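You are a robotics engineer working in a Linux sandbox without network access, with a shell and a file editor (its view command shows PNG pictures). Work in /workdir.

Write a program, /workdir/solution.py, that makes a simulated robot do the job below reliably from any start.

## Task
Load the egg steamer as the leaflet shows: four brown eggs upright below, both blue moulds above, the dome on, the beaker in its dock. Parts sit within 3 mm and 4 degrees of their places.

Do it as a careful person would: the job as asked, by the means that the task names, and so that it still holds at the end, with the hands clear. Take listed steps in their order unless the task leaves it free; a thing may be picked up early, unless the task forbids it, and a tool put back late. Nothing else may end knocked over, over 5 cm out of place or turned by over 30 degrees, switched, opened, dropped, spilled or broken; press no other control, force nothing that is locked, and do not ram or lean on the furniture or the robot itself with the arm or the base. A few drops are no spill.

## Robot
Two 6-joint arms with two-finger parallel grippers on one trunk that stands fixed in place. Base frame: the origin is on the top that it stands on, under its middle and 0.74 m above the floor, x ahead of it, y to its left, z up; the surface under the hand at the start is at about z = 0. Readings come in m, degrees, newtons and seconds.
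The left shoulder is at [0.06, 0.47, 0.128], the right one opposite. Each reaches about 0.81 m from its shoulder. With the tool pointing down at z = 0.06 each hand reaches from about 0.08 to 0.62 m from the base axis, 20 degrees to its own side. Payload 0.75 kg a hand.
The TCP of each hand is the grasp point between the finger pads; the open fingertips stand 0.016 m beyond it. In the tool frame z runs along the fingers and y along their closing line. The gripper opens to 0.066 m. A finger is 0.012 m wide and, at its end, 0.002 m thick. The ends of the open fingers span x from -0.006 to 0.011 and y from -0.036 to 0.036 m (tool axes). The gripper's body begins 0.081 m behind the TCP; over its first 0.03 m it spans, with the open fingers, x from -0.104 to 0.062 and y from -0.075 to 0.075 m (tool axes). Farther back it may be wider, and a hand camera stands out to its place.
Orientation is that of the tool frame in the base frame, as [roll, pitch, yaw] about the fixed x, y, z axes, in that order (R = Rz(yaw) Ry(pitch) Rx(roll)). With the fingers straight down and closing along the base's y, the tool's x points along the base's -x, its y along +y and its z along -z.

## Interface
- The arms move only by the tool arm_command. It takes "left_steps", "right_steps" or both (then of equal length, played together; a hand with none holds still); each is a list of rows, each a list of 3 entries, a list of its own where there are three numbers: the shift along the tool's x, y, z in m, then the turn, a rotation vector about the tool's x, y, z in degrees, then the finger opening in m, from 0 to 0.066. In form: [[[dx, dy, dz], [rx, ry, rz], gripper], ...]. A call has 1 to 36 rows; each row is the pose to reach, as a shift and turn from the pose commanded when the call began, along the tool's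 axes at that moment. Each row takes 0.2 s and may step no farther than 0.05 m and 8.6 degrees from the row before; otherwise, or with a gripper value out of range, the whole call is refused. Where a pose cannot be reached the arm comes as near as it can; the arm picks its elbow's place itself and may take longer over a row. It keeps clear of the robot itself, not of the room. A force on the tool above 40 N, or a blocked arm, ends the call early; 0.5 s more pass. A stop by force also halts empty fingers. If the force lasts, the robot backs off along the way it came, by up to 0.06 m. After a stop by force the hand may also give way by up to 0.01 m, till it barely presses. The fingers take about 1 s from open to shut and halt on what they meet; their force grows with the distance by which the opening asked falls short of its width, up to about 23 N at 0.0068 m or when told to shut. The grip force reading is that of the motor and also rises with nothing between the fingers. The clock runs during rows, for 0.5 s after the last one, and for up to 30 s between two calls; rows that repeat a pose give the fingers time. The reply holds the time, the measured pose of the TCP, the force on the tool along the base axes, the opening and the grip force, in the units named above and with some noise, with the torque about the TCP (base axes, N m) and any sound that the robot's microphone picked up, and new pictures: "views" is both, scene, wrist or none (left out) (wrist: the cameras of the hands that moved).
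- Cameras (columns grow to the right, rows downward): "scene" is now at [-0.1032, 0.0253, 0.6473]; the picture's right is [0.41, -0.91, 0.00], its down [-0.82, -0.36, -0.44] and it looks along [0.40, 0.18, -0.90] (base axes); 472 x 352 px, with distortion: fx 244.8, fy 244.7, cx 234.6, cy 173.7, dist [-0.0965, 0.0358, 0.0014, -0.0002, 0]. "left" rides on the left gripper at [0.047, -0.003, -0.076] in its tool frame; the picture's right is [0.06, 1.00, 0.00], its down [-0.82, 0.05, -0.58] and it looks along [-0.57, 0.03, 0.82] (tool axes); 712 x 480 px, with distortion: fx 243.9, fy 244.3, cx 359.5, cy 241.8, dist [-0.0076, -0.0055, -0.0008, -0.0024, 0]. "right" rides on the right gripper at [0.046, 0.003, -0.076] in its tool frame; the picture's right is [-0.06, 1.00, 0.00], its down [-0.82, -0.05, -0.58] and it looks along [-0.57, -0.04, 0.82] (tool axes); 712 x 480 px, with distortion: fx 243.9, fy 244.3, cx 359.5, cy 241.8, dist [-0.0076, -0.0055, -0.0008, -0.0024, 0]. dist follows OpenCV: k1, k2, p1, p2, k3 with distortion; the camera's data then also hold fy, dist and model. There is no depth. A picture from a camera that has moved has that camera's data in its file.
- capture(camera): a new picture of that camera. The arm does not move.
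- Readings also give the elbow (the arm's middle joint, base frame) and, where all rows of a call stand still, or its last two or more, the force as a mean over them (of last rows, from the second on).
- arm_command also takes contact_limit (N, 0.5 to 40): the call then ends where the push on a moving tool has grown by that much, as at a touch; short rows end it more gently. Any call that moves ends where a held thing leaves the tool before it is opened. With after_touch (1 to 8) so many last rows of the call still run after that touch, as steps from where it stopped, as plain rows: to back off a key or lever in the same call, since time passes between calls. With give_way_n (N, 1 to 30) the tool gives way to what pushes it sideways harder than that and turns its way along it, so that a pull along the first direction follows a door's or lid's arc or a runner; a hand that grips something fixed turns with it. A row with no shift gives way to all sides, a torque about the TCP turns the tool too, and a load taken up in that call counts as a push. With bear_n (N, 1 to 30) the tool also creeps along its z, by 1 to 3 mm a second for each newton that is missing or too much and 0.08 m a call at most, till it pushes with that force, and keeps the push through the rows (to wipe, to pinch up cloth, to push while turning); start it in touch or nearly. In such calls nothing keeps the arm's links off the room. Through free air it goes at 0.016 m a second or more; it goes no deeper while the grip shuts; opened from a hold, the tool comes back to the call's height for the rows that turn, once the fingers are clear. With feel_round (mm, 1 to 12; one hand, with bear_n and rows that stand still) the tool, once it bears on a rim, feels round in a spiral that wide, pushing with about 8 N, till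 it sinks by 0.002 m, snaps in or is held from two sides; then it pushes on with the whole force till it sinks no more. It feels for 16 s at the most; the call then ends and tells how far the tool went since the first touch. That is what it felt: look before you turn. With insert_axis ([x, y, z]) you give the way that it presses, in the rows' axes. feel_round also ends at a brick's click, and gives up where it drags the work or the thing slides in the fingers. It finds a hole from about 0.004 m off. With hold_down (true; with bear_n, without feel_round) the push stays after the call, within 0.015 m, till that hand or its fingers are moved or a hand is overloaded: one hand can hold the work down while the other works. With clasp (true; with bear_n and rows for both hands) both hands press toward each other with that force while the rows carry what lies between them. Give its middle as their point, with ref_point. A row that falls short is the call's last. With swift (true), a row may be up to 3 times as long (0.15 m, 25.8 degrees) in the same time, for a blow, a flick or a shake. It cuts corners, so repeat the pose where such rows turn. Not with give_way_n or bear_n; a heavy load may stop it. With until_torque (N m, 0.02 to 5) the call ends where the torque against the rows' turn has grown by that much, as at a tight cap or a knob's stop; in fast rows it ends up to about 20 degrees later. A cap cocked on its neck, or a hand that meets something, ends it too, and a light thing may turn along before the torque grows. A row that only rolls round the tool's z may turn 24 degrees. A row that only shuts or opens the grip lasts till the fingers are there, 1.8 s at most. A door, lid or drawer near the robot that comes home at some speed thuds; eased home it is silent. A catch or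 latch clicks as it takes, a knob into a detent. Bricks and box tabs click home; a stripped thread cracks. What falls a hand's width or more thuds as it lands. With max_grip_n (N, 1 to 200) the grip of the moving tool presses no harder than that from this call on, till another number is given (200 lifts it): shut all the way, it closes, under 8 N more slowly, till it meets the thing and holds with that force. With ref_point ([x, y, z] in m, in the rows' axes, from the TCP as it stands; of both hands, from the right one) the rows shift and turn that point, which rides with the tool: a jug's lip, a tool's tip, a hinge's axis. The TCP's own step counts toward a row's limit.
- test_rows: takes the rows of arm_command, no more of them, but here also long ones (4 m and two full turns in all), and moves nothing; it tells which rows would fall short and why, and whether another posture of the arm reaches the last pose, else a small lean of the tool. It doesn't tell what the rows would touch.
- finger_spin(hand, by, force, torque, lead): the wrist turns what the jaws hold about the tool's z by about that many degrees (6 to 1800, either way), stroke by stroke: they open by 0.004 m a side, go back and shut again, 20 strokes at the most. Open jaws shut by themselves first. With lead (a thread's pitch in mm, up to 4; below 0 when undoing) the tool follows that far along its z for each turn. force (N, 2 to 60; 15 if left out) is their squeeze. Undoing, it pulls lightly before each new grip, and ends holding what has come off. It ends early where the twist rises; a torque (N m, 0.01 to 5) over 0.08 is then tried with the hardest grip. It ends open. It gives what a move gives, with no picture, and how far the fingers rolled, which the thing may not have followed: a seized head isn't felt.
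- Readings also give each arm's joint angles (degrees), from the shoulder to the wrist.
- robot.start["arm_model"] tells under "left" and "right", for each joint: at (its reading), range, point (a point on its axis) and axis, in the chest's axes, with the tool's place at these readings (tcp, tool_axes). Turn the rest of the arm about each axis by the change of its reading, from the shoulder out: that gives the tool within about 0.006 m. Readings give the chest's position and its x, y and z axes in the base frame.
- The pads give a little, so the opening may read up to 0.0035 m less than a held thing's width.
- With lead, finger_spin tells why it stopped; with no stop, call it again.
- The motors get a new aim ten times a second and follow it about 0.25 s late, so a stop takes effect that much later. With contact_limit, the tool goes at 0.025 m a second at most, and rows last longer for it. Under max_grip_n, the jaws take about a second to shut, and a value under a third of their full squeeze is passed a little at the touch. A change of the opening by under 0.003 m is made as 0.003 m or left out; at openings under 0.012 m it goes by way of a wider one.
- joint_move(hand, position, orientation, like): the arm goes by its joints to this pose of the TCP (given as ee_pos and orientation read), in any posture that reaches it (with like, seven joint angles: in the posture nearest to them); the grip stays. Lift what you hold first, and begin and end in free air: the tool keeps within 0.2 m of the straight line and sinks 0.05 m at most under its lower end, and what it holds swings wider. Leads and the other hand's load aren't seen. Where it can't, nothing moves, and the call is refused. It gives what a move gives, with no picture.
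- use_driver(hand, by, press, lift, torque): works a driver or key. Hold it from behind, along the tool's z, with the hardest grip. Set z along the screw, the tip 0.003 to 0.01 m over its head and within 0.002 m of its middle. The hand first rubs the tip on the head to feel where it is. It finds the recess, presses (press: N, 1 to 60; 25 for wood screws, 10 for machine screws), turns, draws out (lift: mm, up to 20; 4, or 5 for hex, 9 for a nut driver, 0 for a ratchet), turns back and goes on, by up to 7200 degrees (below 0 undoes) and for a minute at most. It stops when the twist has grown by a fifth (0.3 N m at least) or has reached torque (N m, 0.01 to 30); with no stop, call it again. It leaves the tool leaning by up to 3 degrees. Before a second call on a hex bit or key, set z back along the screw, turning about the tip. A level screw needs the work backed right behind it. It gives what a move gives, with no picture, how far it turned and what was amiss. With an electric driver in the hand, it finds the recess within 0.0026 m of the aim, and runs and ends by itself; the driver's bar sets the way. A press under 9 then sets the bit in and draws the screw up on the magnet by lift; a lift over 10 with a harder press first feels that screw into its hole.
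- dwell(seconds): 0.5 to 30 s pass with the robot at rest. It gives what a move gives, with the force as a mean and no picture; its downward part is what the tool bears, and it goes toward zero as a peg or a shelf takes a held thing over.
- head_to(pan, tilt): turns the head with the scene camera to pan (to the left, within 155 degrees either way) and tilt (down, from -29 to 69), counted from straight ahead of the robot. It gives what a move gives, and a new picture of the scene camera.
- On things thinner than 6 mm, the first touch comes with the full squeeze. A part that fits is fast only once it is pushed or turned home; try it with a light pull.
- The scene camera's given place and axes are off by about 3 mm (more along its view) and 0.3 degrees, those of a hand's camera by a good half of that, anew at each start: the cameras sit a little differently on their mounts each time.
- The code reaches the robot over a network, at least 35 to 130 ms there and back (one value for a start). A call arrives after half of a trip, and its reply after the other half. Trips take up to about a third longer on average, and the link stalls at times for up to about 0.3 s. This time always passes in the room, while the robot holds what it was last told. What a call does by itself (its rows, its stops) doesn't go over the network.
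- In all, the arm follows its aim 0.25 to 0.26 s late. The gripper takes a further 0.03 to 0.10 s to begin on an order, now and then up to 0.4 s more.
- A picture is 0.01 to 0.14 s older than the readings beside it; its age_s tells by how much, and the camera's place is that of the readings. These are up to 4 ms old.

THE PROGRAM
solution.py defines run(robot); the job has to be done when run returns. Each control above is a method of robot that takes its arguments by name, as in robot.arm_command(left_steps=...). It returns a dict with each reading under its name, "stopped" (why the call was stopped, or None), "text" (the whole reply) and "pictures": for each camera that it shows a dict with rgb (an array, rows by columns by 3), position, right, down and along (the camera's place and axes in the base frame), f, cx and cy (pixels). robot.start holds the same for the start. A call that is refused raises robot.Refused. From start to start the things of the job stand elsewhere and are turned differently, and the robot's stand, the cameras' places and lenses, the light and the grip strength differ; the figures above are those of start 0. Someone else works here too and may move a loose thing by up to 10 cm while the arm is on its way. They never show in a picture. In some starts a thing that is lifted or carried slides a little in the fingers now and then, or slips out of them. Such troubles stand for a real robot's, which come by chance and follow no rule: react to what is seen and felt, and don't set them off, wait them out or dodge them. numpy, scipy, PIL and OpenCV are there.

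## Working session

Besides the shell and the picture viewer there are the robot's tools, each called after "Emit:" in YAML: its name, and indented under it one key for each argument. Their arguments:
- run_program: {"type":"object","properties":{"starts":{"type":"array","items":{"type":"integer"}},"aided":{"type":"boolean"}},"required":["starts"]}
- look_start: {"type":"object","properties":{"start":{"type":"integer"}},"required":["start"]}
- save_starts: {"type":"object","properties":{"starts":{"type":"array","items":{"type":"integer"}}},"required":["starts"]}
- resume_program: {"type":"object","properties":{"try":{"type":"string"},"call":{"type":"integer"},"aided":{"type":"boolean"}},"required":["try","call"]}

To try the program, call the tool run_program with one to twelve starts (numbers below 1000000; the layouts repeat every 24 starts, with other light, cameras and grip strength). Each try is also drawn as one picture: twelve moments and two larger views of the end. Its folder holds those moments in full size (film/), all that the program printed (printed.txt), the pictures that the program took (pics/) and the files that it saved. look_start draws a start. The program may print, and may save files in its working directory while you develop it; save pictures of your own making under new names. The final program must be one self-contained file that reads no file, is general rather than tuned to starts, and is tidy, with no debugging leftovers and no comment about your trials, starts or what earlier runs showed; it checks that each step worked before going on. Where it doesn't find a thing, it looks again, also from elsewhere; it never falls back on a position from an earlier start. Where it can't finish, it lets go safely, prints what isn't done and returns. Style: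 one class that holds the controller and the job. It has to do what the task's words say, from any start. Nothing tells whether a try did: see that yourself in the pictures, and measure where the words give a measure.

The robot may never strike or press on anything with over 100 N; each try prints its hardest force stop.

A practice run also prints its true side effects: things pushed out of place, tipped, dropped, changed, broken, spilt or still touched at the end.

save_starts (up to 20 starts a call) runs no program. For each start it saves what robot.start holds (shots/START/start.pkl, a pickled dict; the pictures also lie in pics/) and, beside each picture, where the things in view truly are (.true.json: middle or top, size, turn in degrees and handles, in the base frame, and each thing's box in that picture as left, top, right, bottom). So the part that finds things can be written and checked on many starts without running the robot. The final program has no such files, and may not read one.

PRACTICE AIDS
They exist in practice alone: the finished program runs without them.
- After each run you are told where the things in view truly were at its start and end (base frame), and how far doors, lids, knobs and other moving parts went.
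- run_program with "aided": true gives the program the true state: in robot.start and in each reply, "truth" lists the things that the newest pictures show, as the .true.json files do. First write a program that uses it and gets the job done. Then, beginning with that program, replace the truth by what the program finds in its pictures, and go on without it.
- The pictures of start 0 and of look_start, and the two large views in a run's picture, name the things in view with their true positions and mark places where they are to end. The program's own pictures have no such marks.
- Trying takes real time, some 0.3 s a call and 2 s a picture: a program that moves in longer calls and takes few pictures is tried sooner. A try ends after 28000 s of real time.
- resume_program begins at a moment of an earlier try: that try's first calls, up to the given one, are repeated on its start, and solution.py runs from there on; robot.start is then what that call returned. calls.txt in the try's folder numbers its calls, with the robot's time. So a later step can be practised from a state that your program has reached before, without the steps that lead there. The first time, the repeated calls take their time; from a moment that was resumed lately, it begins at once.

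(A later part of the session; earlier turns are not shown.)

View /workdir/v/a.png

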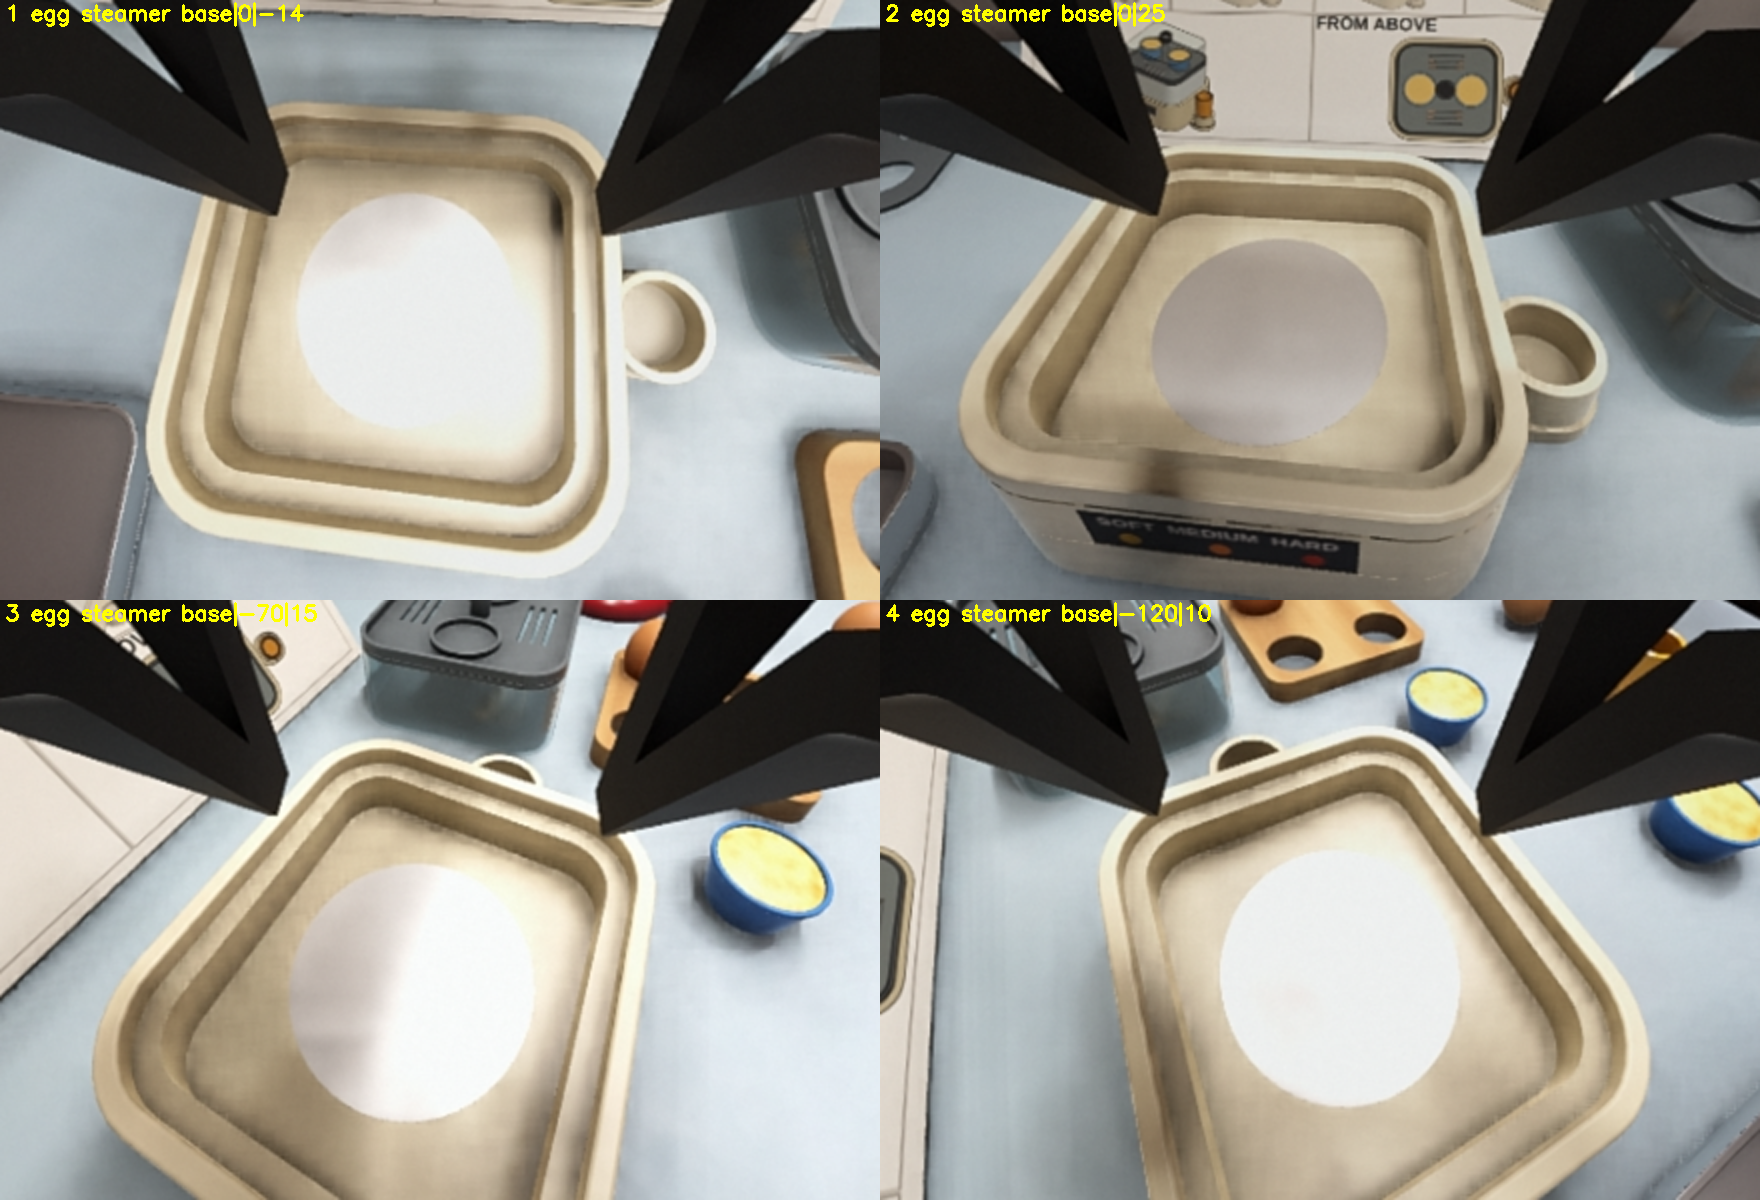

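View /workdir/v/b.png

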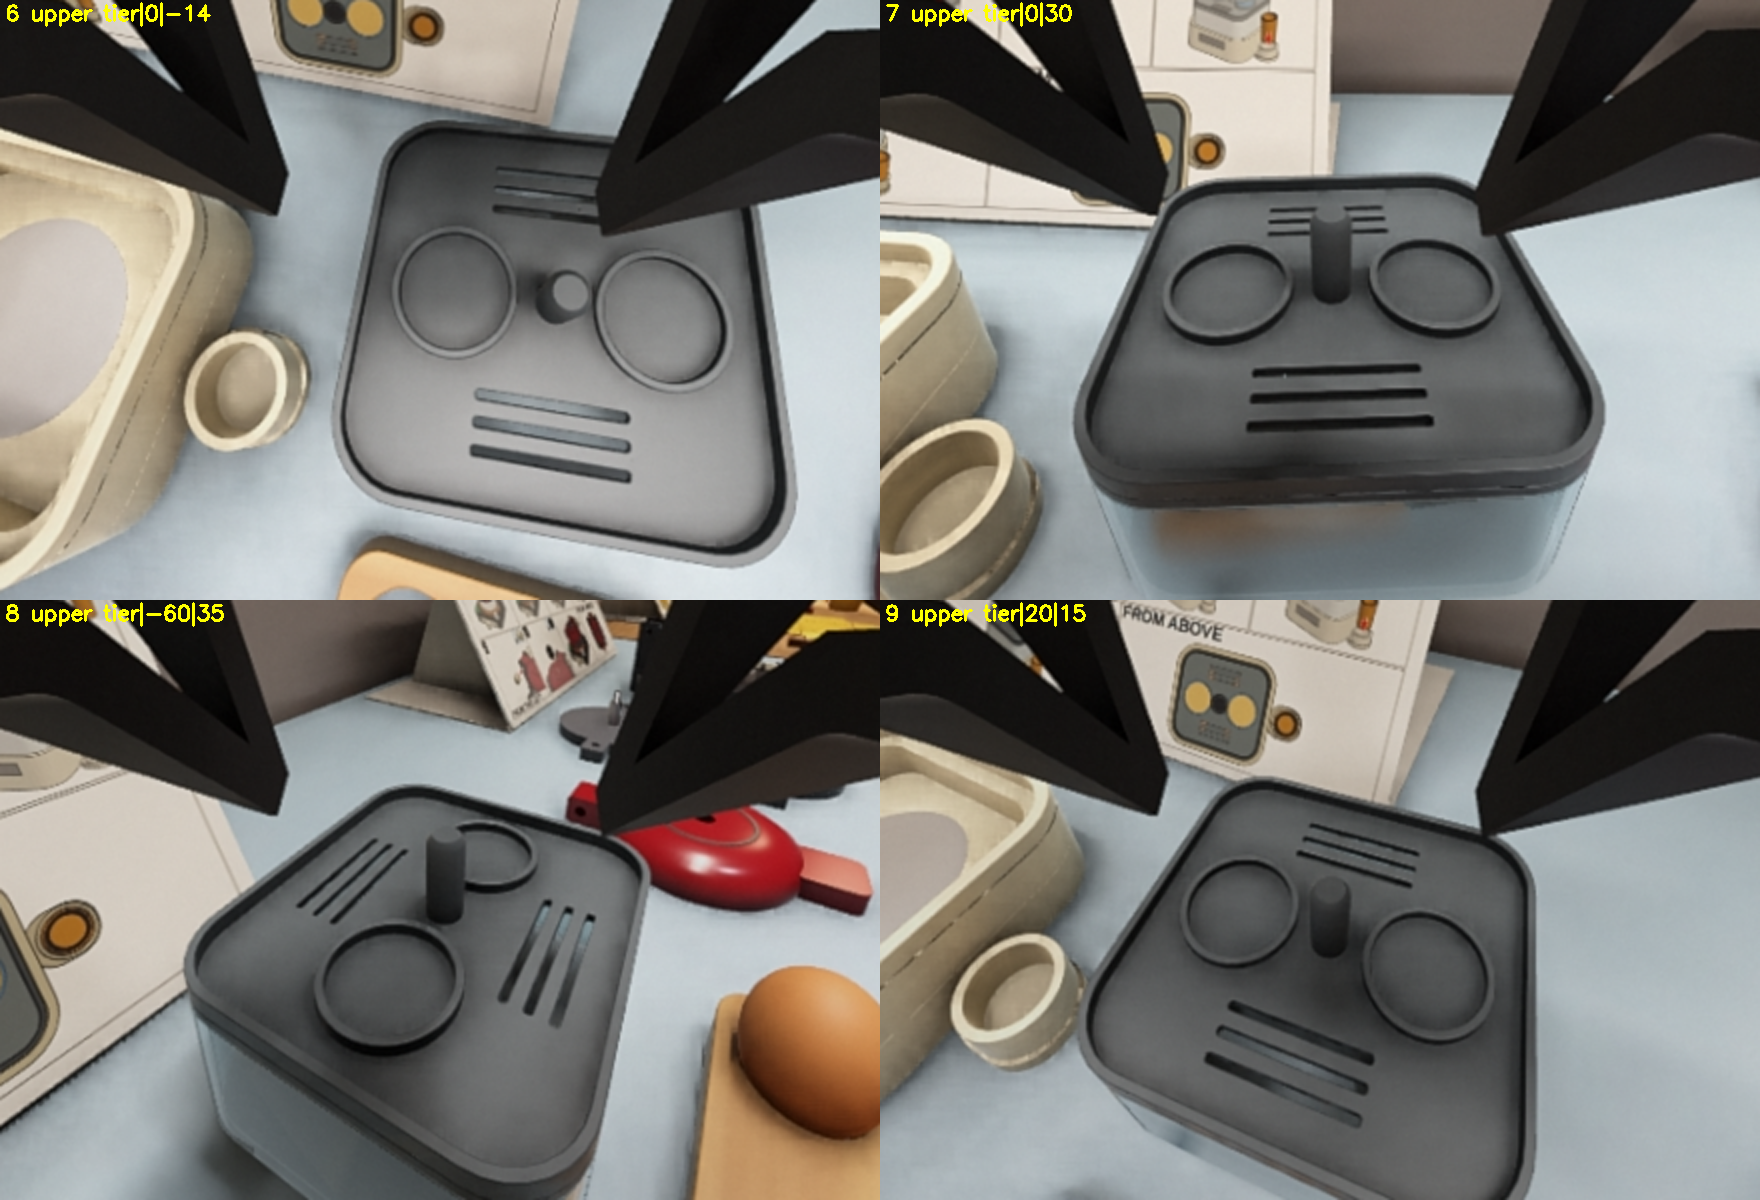

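View /workdir/v/c.png

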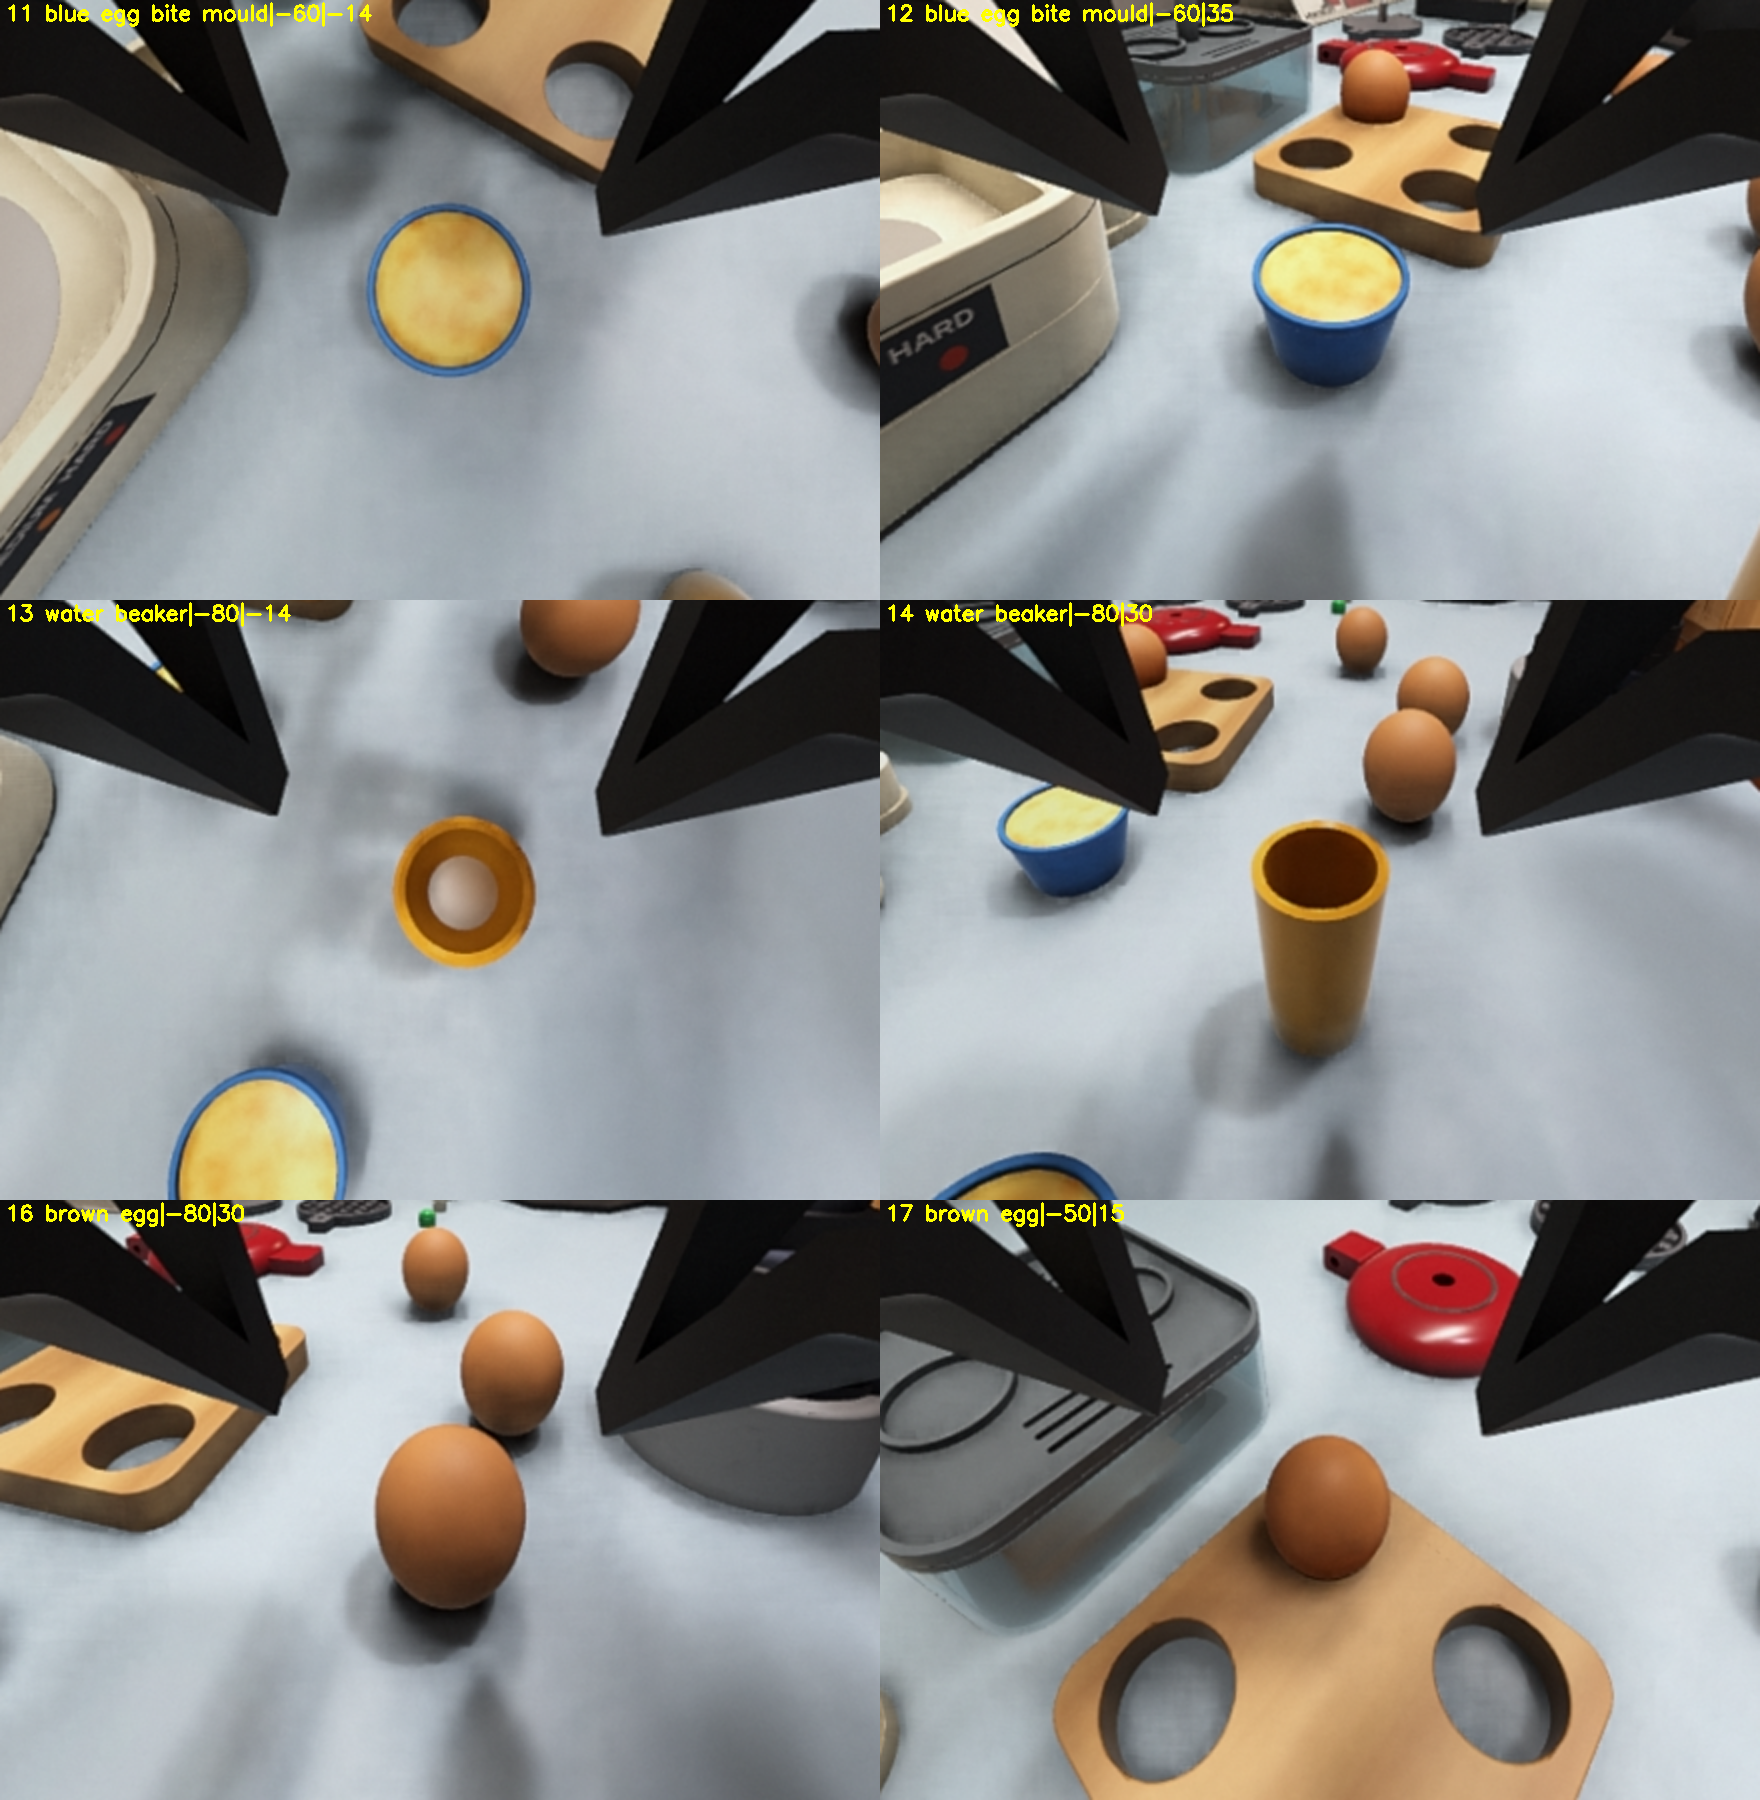

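View /workdir/v/d.png

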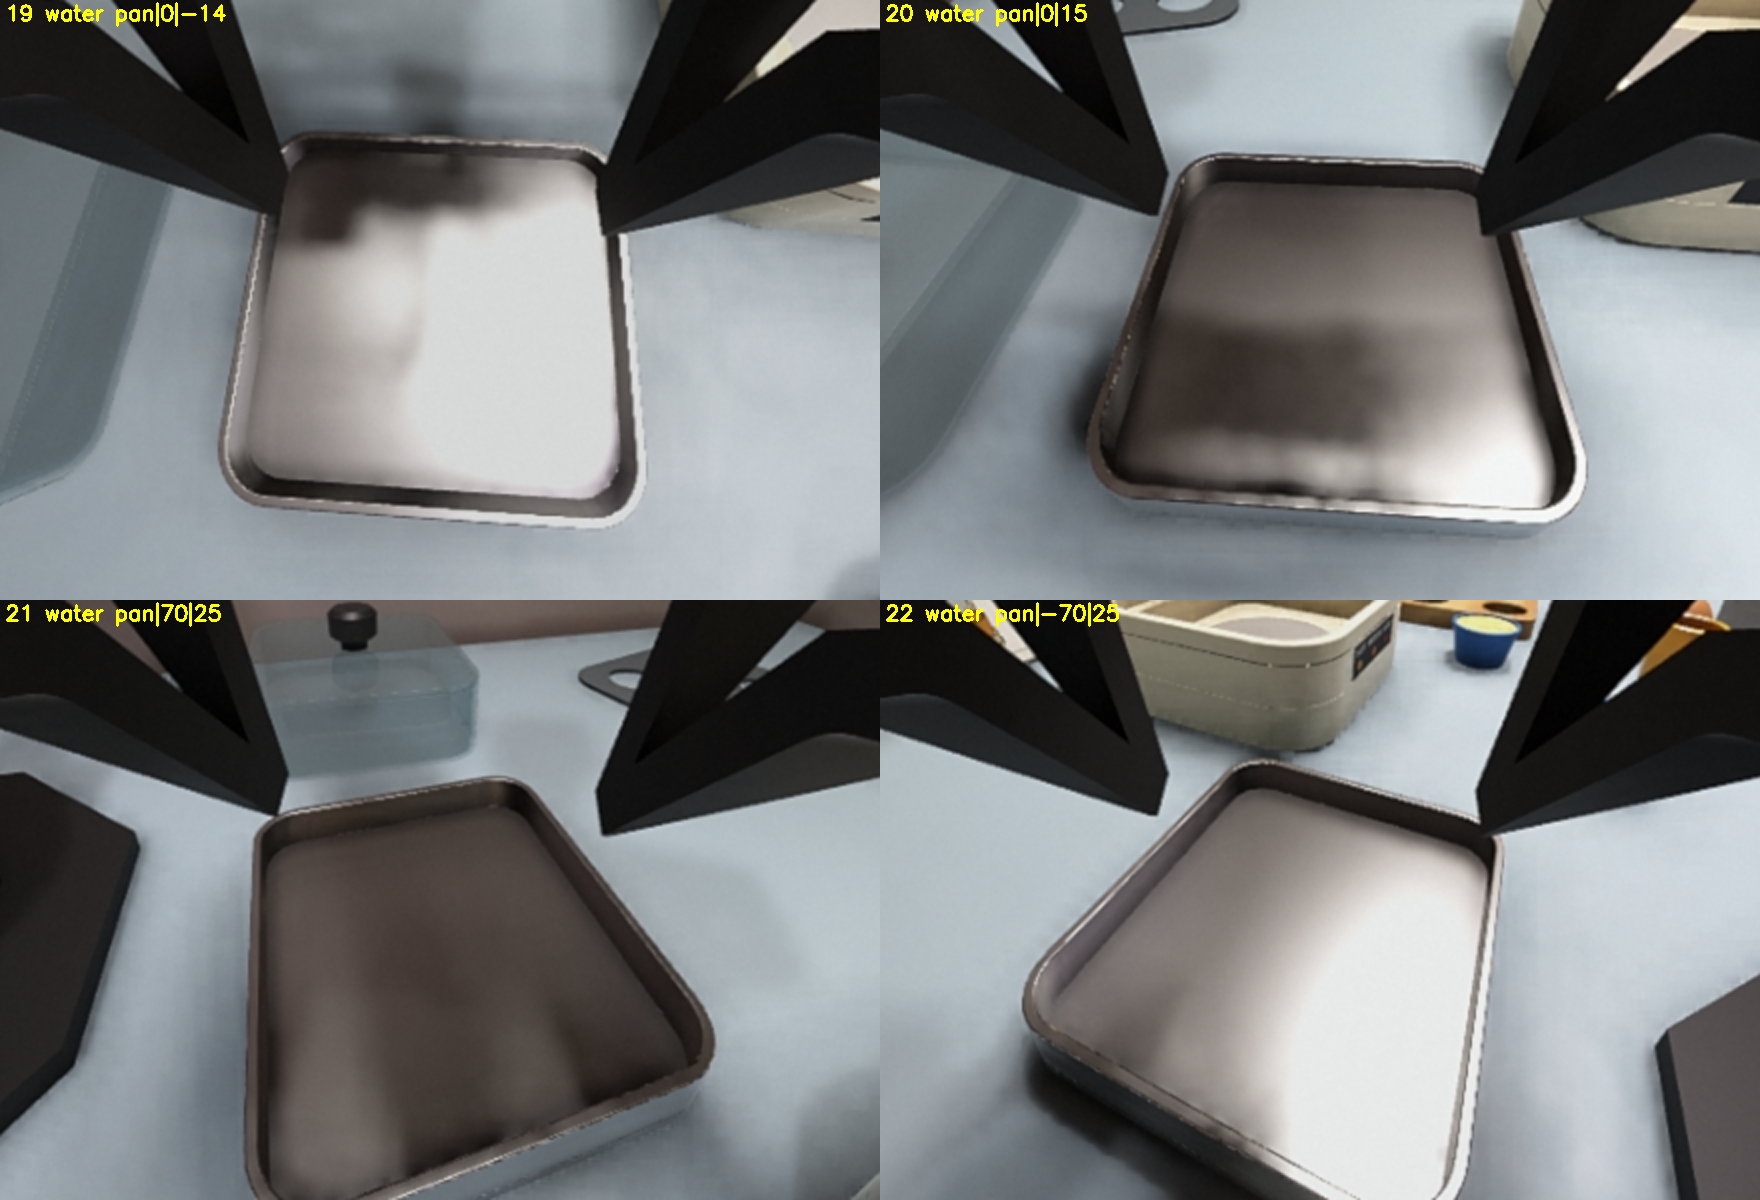

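View /workdir/v/e.png

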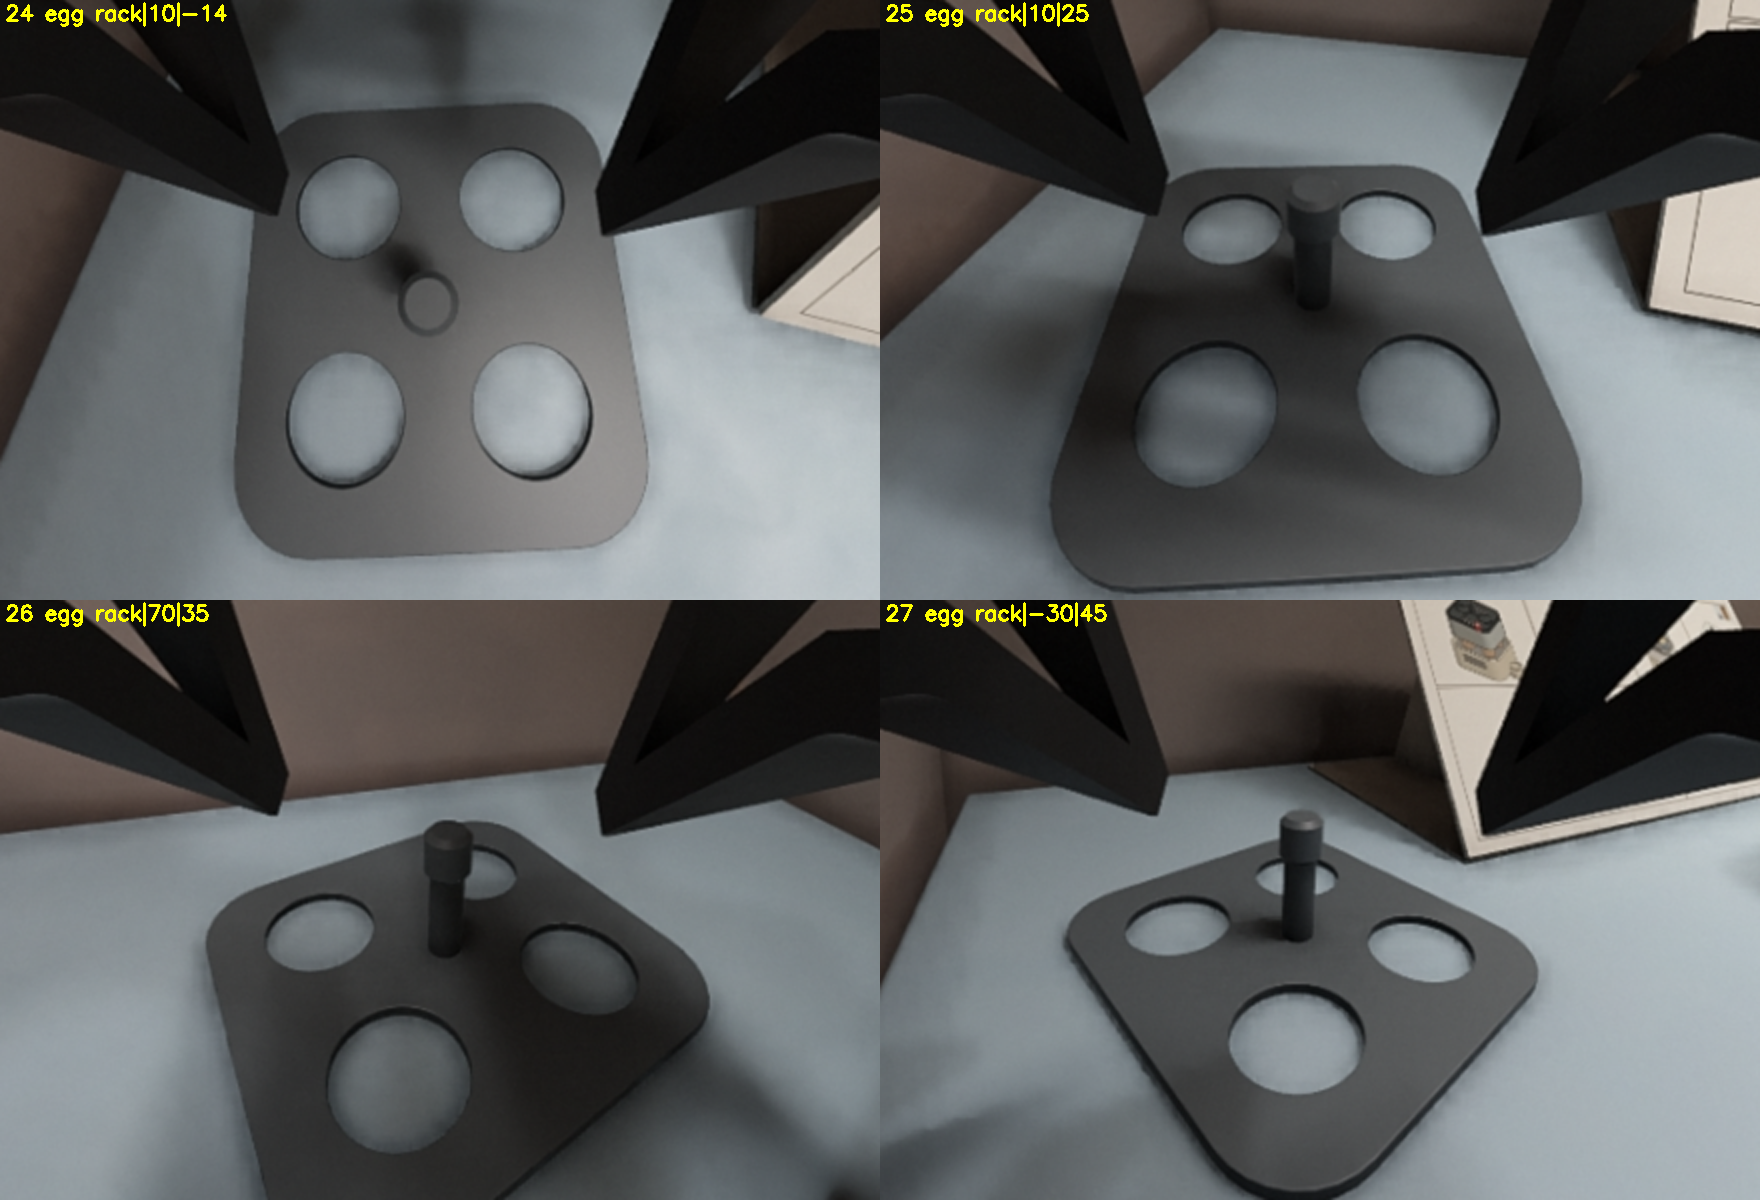

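View /workdir/v/f.png

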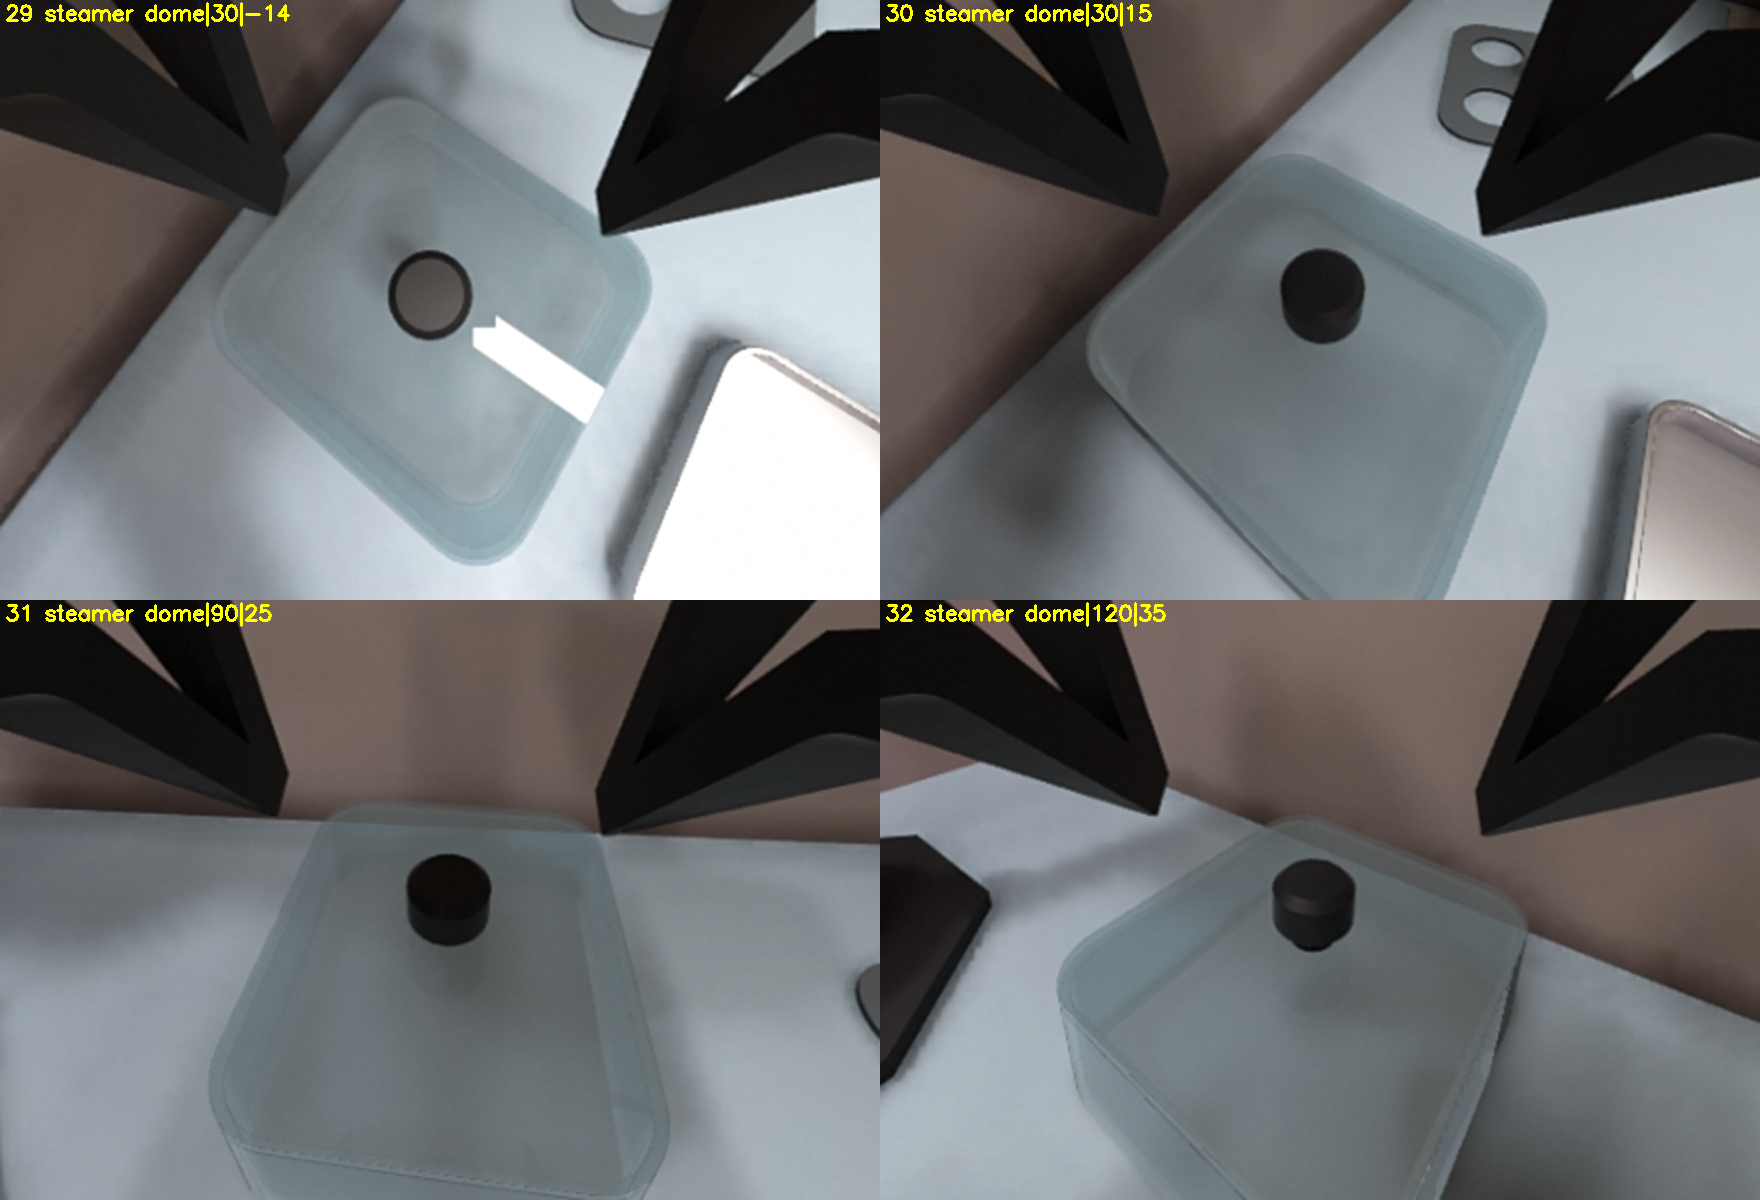

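```bash
cd /workdir
python3 - <<'E'
import pickle,numpy as np
from scipy.spatial.transform import Rotation as Rot
np.set_printoptions(precision=4,suppress=True,linewidth=150)
L=pickle.load(open('runs/005_start0/log.pkl','rb'))
M=L[0][1]['arm_model']['left']
def fk(q):
    T=np.eye(4)
    for i in range(7):
        a=np.array(M['axis'][i]); 
        if not a.any(): continue
        R=Rot.from_rotvec(a/np.linalg.norm(a)*np.radians(q[i]-M['at'][i])).as_matrix(); p=np.array(M['point'][i])
        A=np.eye(4);A[:3,:3]=R;A[:3,3]=p-R@p;T=T@A
    E=np.eye(4);E[:3,:3]=np.array(M['tool_axes']).T;E[:3,3]=M['tcp']
    T=T@E;T[2,3]+=0.128
    return T
def rot(ax,a):
    T=np.eye(4);T[:3,:3]=Rot.from_euler(ax,a,degrees=True).as_matrix();return T
def tr(*v):
    T=np.eye(4);T[:3,3]=v;return T
for tag,r in L[::3]:
    T=fk(r['left_joint angles']);R=Rot.from_euler('xyz',r['left_orientation'],degrees=True).as_matrix()
    s=''
    if 'left' in r['pictures']:
        p=r['pictures']['left'];C=np.array([p['right'],p['down'],p['along']]).T
        s=(R.T@(p['position']-r['left_ee_pos']),Rot.from_matrix(R.T@C).as_rotvec(degrees=True),p['age_s'])
    print((T[:3,3]-r['left_ee_pos'])*1e3,Rot.from_matrix(T[:3,:3]@R.T).as_rotvec(degrees=True),s)
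print(fk([0]*7))
for s in range(0,28,4):
    d=pickle.load(open(f'shots/{s}/start.pkl','rb'))
    for h in ('left','right'):
        p=d['pictures'][h];C=np.array([p['right'],p['down'],p['along']]).T;R=Rot.from_euler('xyz',d[h+'_orientation'],degrees=True).as_matrix()
        M=d['arm_model'][h]
        print(s,h,R.T@(p['position']-d[h+'_ee_pos']),Rot.from_matrix(R.T@C).as_rotvec(degrees=True),p['f'],p['cx'],p['cy'],p['dist'],fk([0]*7)[:3,3])
print(fk([0]*7))
E
```

```text
[-0.0033  0.199  -0.3301] [-0.0176  0.0397  0.0568] (array([ 0.0468, -0.0024, -0.0765]), array([-28.0447, -26.5469,  83.666 ]), 0.093)
[-0.3483 -0.0813  0.0176] [-0.068   0.021   0.0355] (array([ 0.0468, -0.0029, -0.0766]), array([-28.0899, -26.5479,  83.6389]), 0.111)
[-0.421  -0.4018  0.1852] [-0.0529 -0.0245 -0.0482] (array([ 0.0467, -0.0021, -0.0768]), array([-28.0622, -26.4728,  83.6711]), 0.096)
[-0.4443 -0.5089  0.0221] [-0.0506 -0.0341 -0.1048] (array([ 0.0464, -0.0023, -0.0767]), array([-27.9914, -26.58  ,  83.7134]), 0.089)
[-0.3965  0.0875 -0.2845] [0.0131 0.0192 0.0531] (array([ 0.0467, -0.0028, -0.0767]), array([-28.0795, -26.4784,  83.6513]), 0.111)
[-0.0998  0.0307 -0.1176] [-0.0395  0.0029  0.0484] (array([ 0.0471, -0.0031, -0.0765]), array([-28.143 , -26.4884,  83.6832]), 0.096)
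[-0.1077 -0.1097  0.1996] [ 0.0606 -0.0095  0.0182] 
[-0.1769 -0.1377  0.1916] [ 0.0234  0.0203 -0.0117] (array([ 0.0459, -0.0028, -0.0766]), array([-28.1232, -26.4414,  83.66  ]), 0.104)
[-0.1797  0.142   0.0198] [ 0.0237 -0.0398  0.003 ] (array([ 0.0469, -0.0027, -0.0764]), array([-28.0704, -26.4951,  83.68  ]), 0.097)
[ 0.569  -0.1685  0.1991] [ 0.0118 -0.0749 -0.0085] (array([ 0.0463, -0.0027, -0.0764]), array([-28.0368, -26.5654,  83.6056]), 0.112)
[ 0.4862 -0.1325  0.2347] [-0.0099 -0.0454 -0.0449] (array([ 0.0462, -0.0025, -0.0766]), array([-27.9635, -26.4823,  83.7182]), 0.103)
[[ 1.      0.001  -0.0008  0.1194]
 [-0.0011  1.     -0.      0.47  ]
 [ 0.0008  0.      1.      0.9278]
 [ 0.      0.      0.      1.    ]]
0 left [ 0.0468 -0.0024 -0.0765] [-28.0447 -26.5469  83.666 ] 243.9 359.5 241.8 [-0.0076 -0.0055 -0.0008 -0.0024  0.    ] [0.1194 0.47   0.9278]
0 right [ 0.0462  0.0031 -0.0766] [-26.7976 -28.6262  90.3091] 243.9 359.5 241.8 [-0.0076 -0.0055 -0.0008 -0.0024  0.    ] [ 0.1196 -0.47    0.9278]
4 left [ 0.0465 -0.0034 -0.0765] [-28.1318 -26.3927  83.4955] 243.9 359.5 241.8 [-0.0076 -0.0055 -0.0008 -0.0024  0.    ] [0.1195 0.4699 0.9278]
4 right [ 0.0468  0.0031 -0.0765] [-26.8717 -28.4566  90.1554] 243.9 359.5 241.8 [-0.0076 -0.0055 -0.0008 -0.0024  0.    ] [ 0.1194 -0.47    0.9278]
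8 left [ 0.0464 -0.0029 -0.0765] [-28.0173 -26.48    83.6809] 243.9 359.5 241.8 [-0.0076 -0.0055 -0.0008 -0.0024  0.    ] [0.1196 0.47   0.9278]
8 right [ 0.0467  0.0024 -0.0764] [-26.8835 -28.5769  90.2118] 243.9 359.5 241.8 [-0.0076 -0.0055 -0.0008 -0.0024  0.    ] [ 0.1195 -0.47    0.9277]
12 left [ 0.047  -0.0027 -0.0769] [-28.0763 -26.4099  83.6675] 243.9 359.5 241.8 [-0.0076 -0.0055 -0.0008 -0.0024  0.    ] [0.1194 0.47   0.928 ]
12 right [ 0.0464  0.0032 -0.0766] [-26.7562 -28.4905  90.2913] 243.9 359.5 241.8 [-0.0076 -0.0055 -0.0008 -0.0024  0.    ] [ 0.1193 -0.47    0.9277]
16 left [ 0.0468 -0.003  -0.0764] [-28.0496 -26.4532  83.5767] 243.9 359.5 241.8 [-0.0076 -0.0055 -0.0008 -0.0024  0.    ] [0.1195 0.47   0.9278]
16 right [ 0.0468  0.0029 -0.0761] [-26.8697 -28.5552  90.1407] 243.9 359.5 241.8 [-0.0076 -0.0055 -0.0008 -0.0024  0.    ] [ 0.1194 -0.47    0.9279]
20 left [ 0.0466 -0.0036 -0.0768] [-28.0928 -26.3592  83.6664] 243.9 359.5 241.8 [-0.0076 -0.0055 -0.0008 -0.0024  0.    ] [0.1195 0.4701 0.9278]
20 right [ 0.0469  0.003  -0.077 ] [-26.8516 -28.4531  90.2278] 243.9 359.5 241.8 [-0.0076 -0.0055 -0.0008 -0.0024  0.    ] [ 0.1194 -0.47    0.9279]
24 left [ 0.0465 -0.0033 -0.0769] [-27.9828 -26.5402  83.6141] 243.9 359.5 241.8 [-0.0076 -0.0055 -0.0008 -0.0024  0.    ] [0.1196 0.4699 0.9278]
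24 right [ 0.0468  0.003  -0.0767] [-26.7603 -28.6653  90.2108] 243.9 359.5 241.8 [-0.0076 -0.0055 -0.0008 -0.0024  0.    ] [ 0.1196 -0.47    0.9278]
[[ 1.     -0.0007 -0.0007  0.1196]
 [ 0.0008  1.     -0.0001 -0.47  ]
 [ 0.0007  0.      1.      0.9278]
 [ 0.      0.      0.      1.    ]]
```

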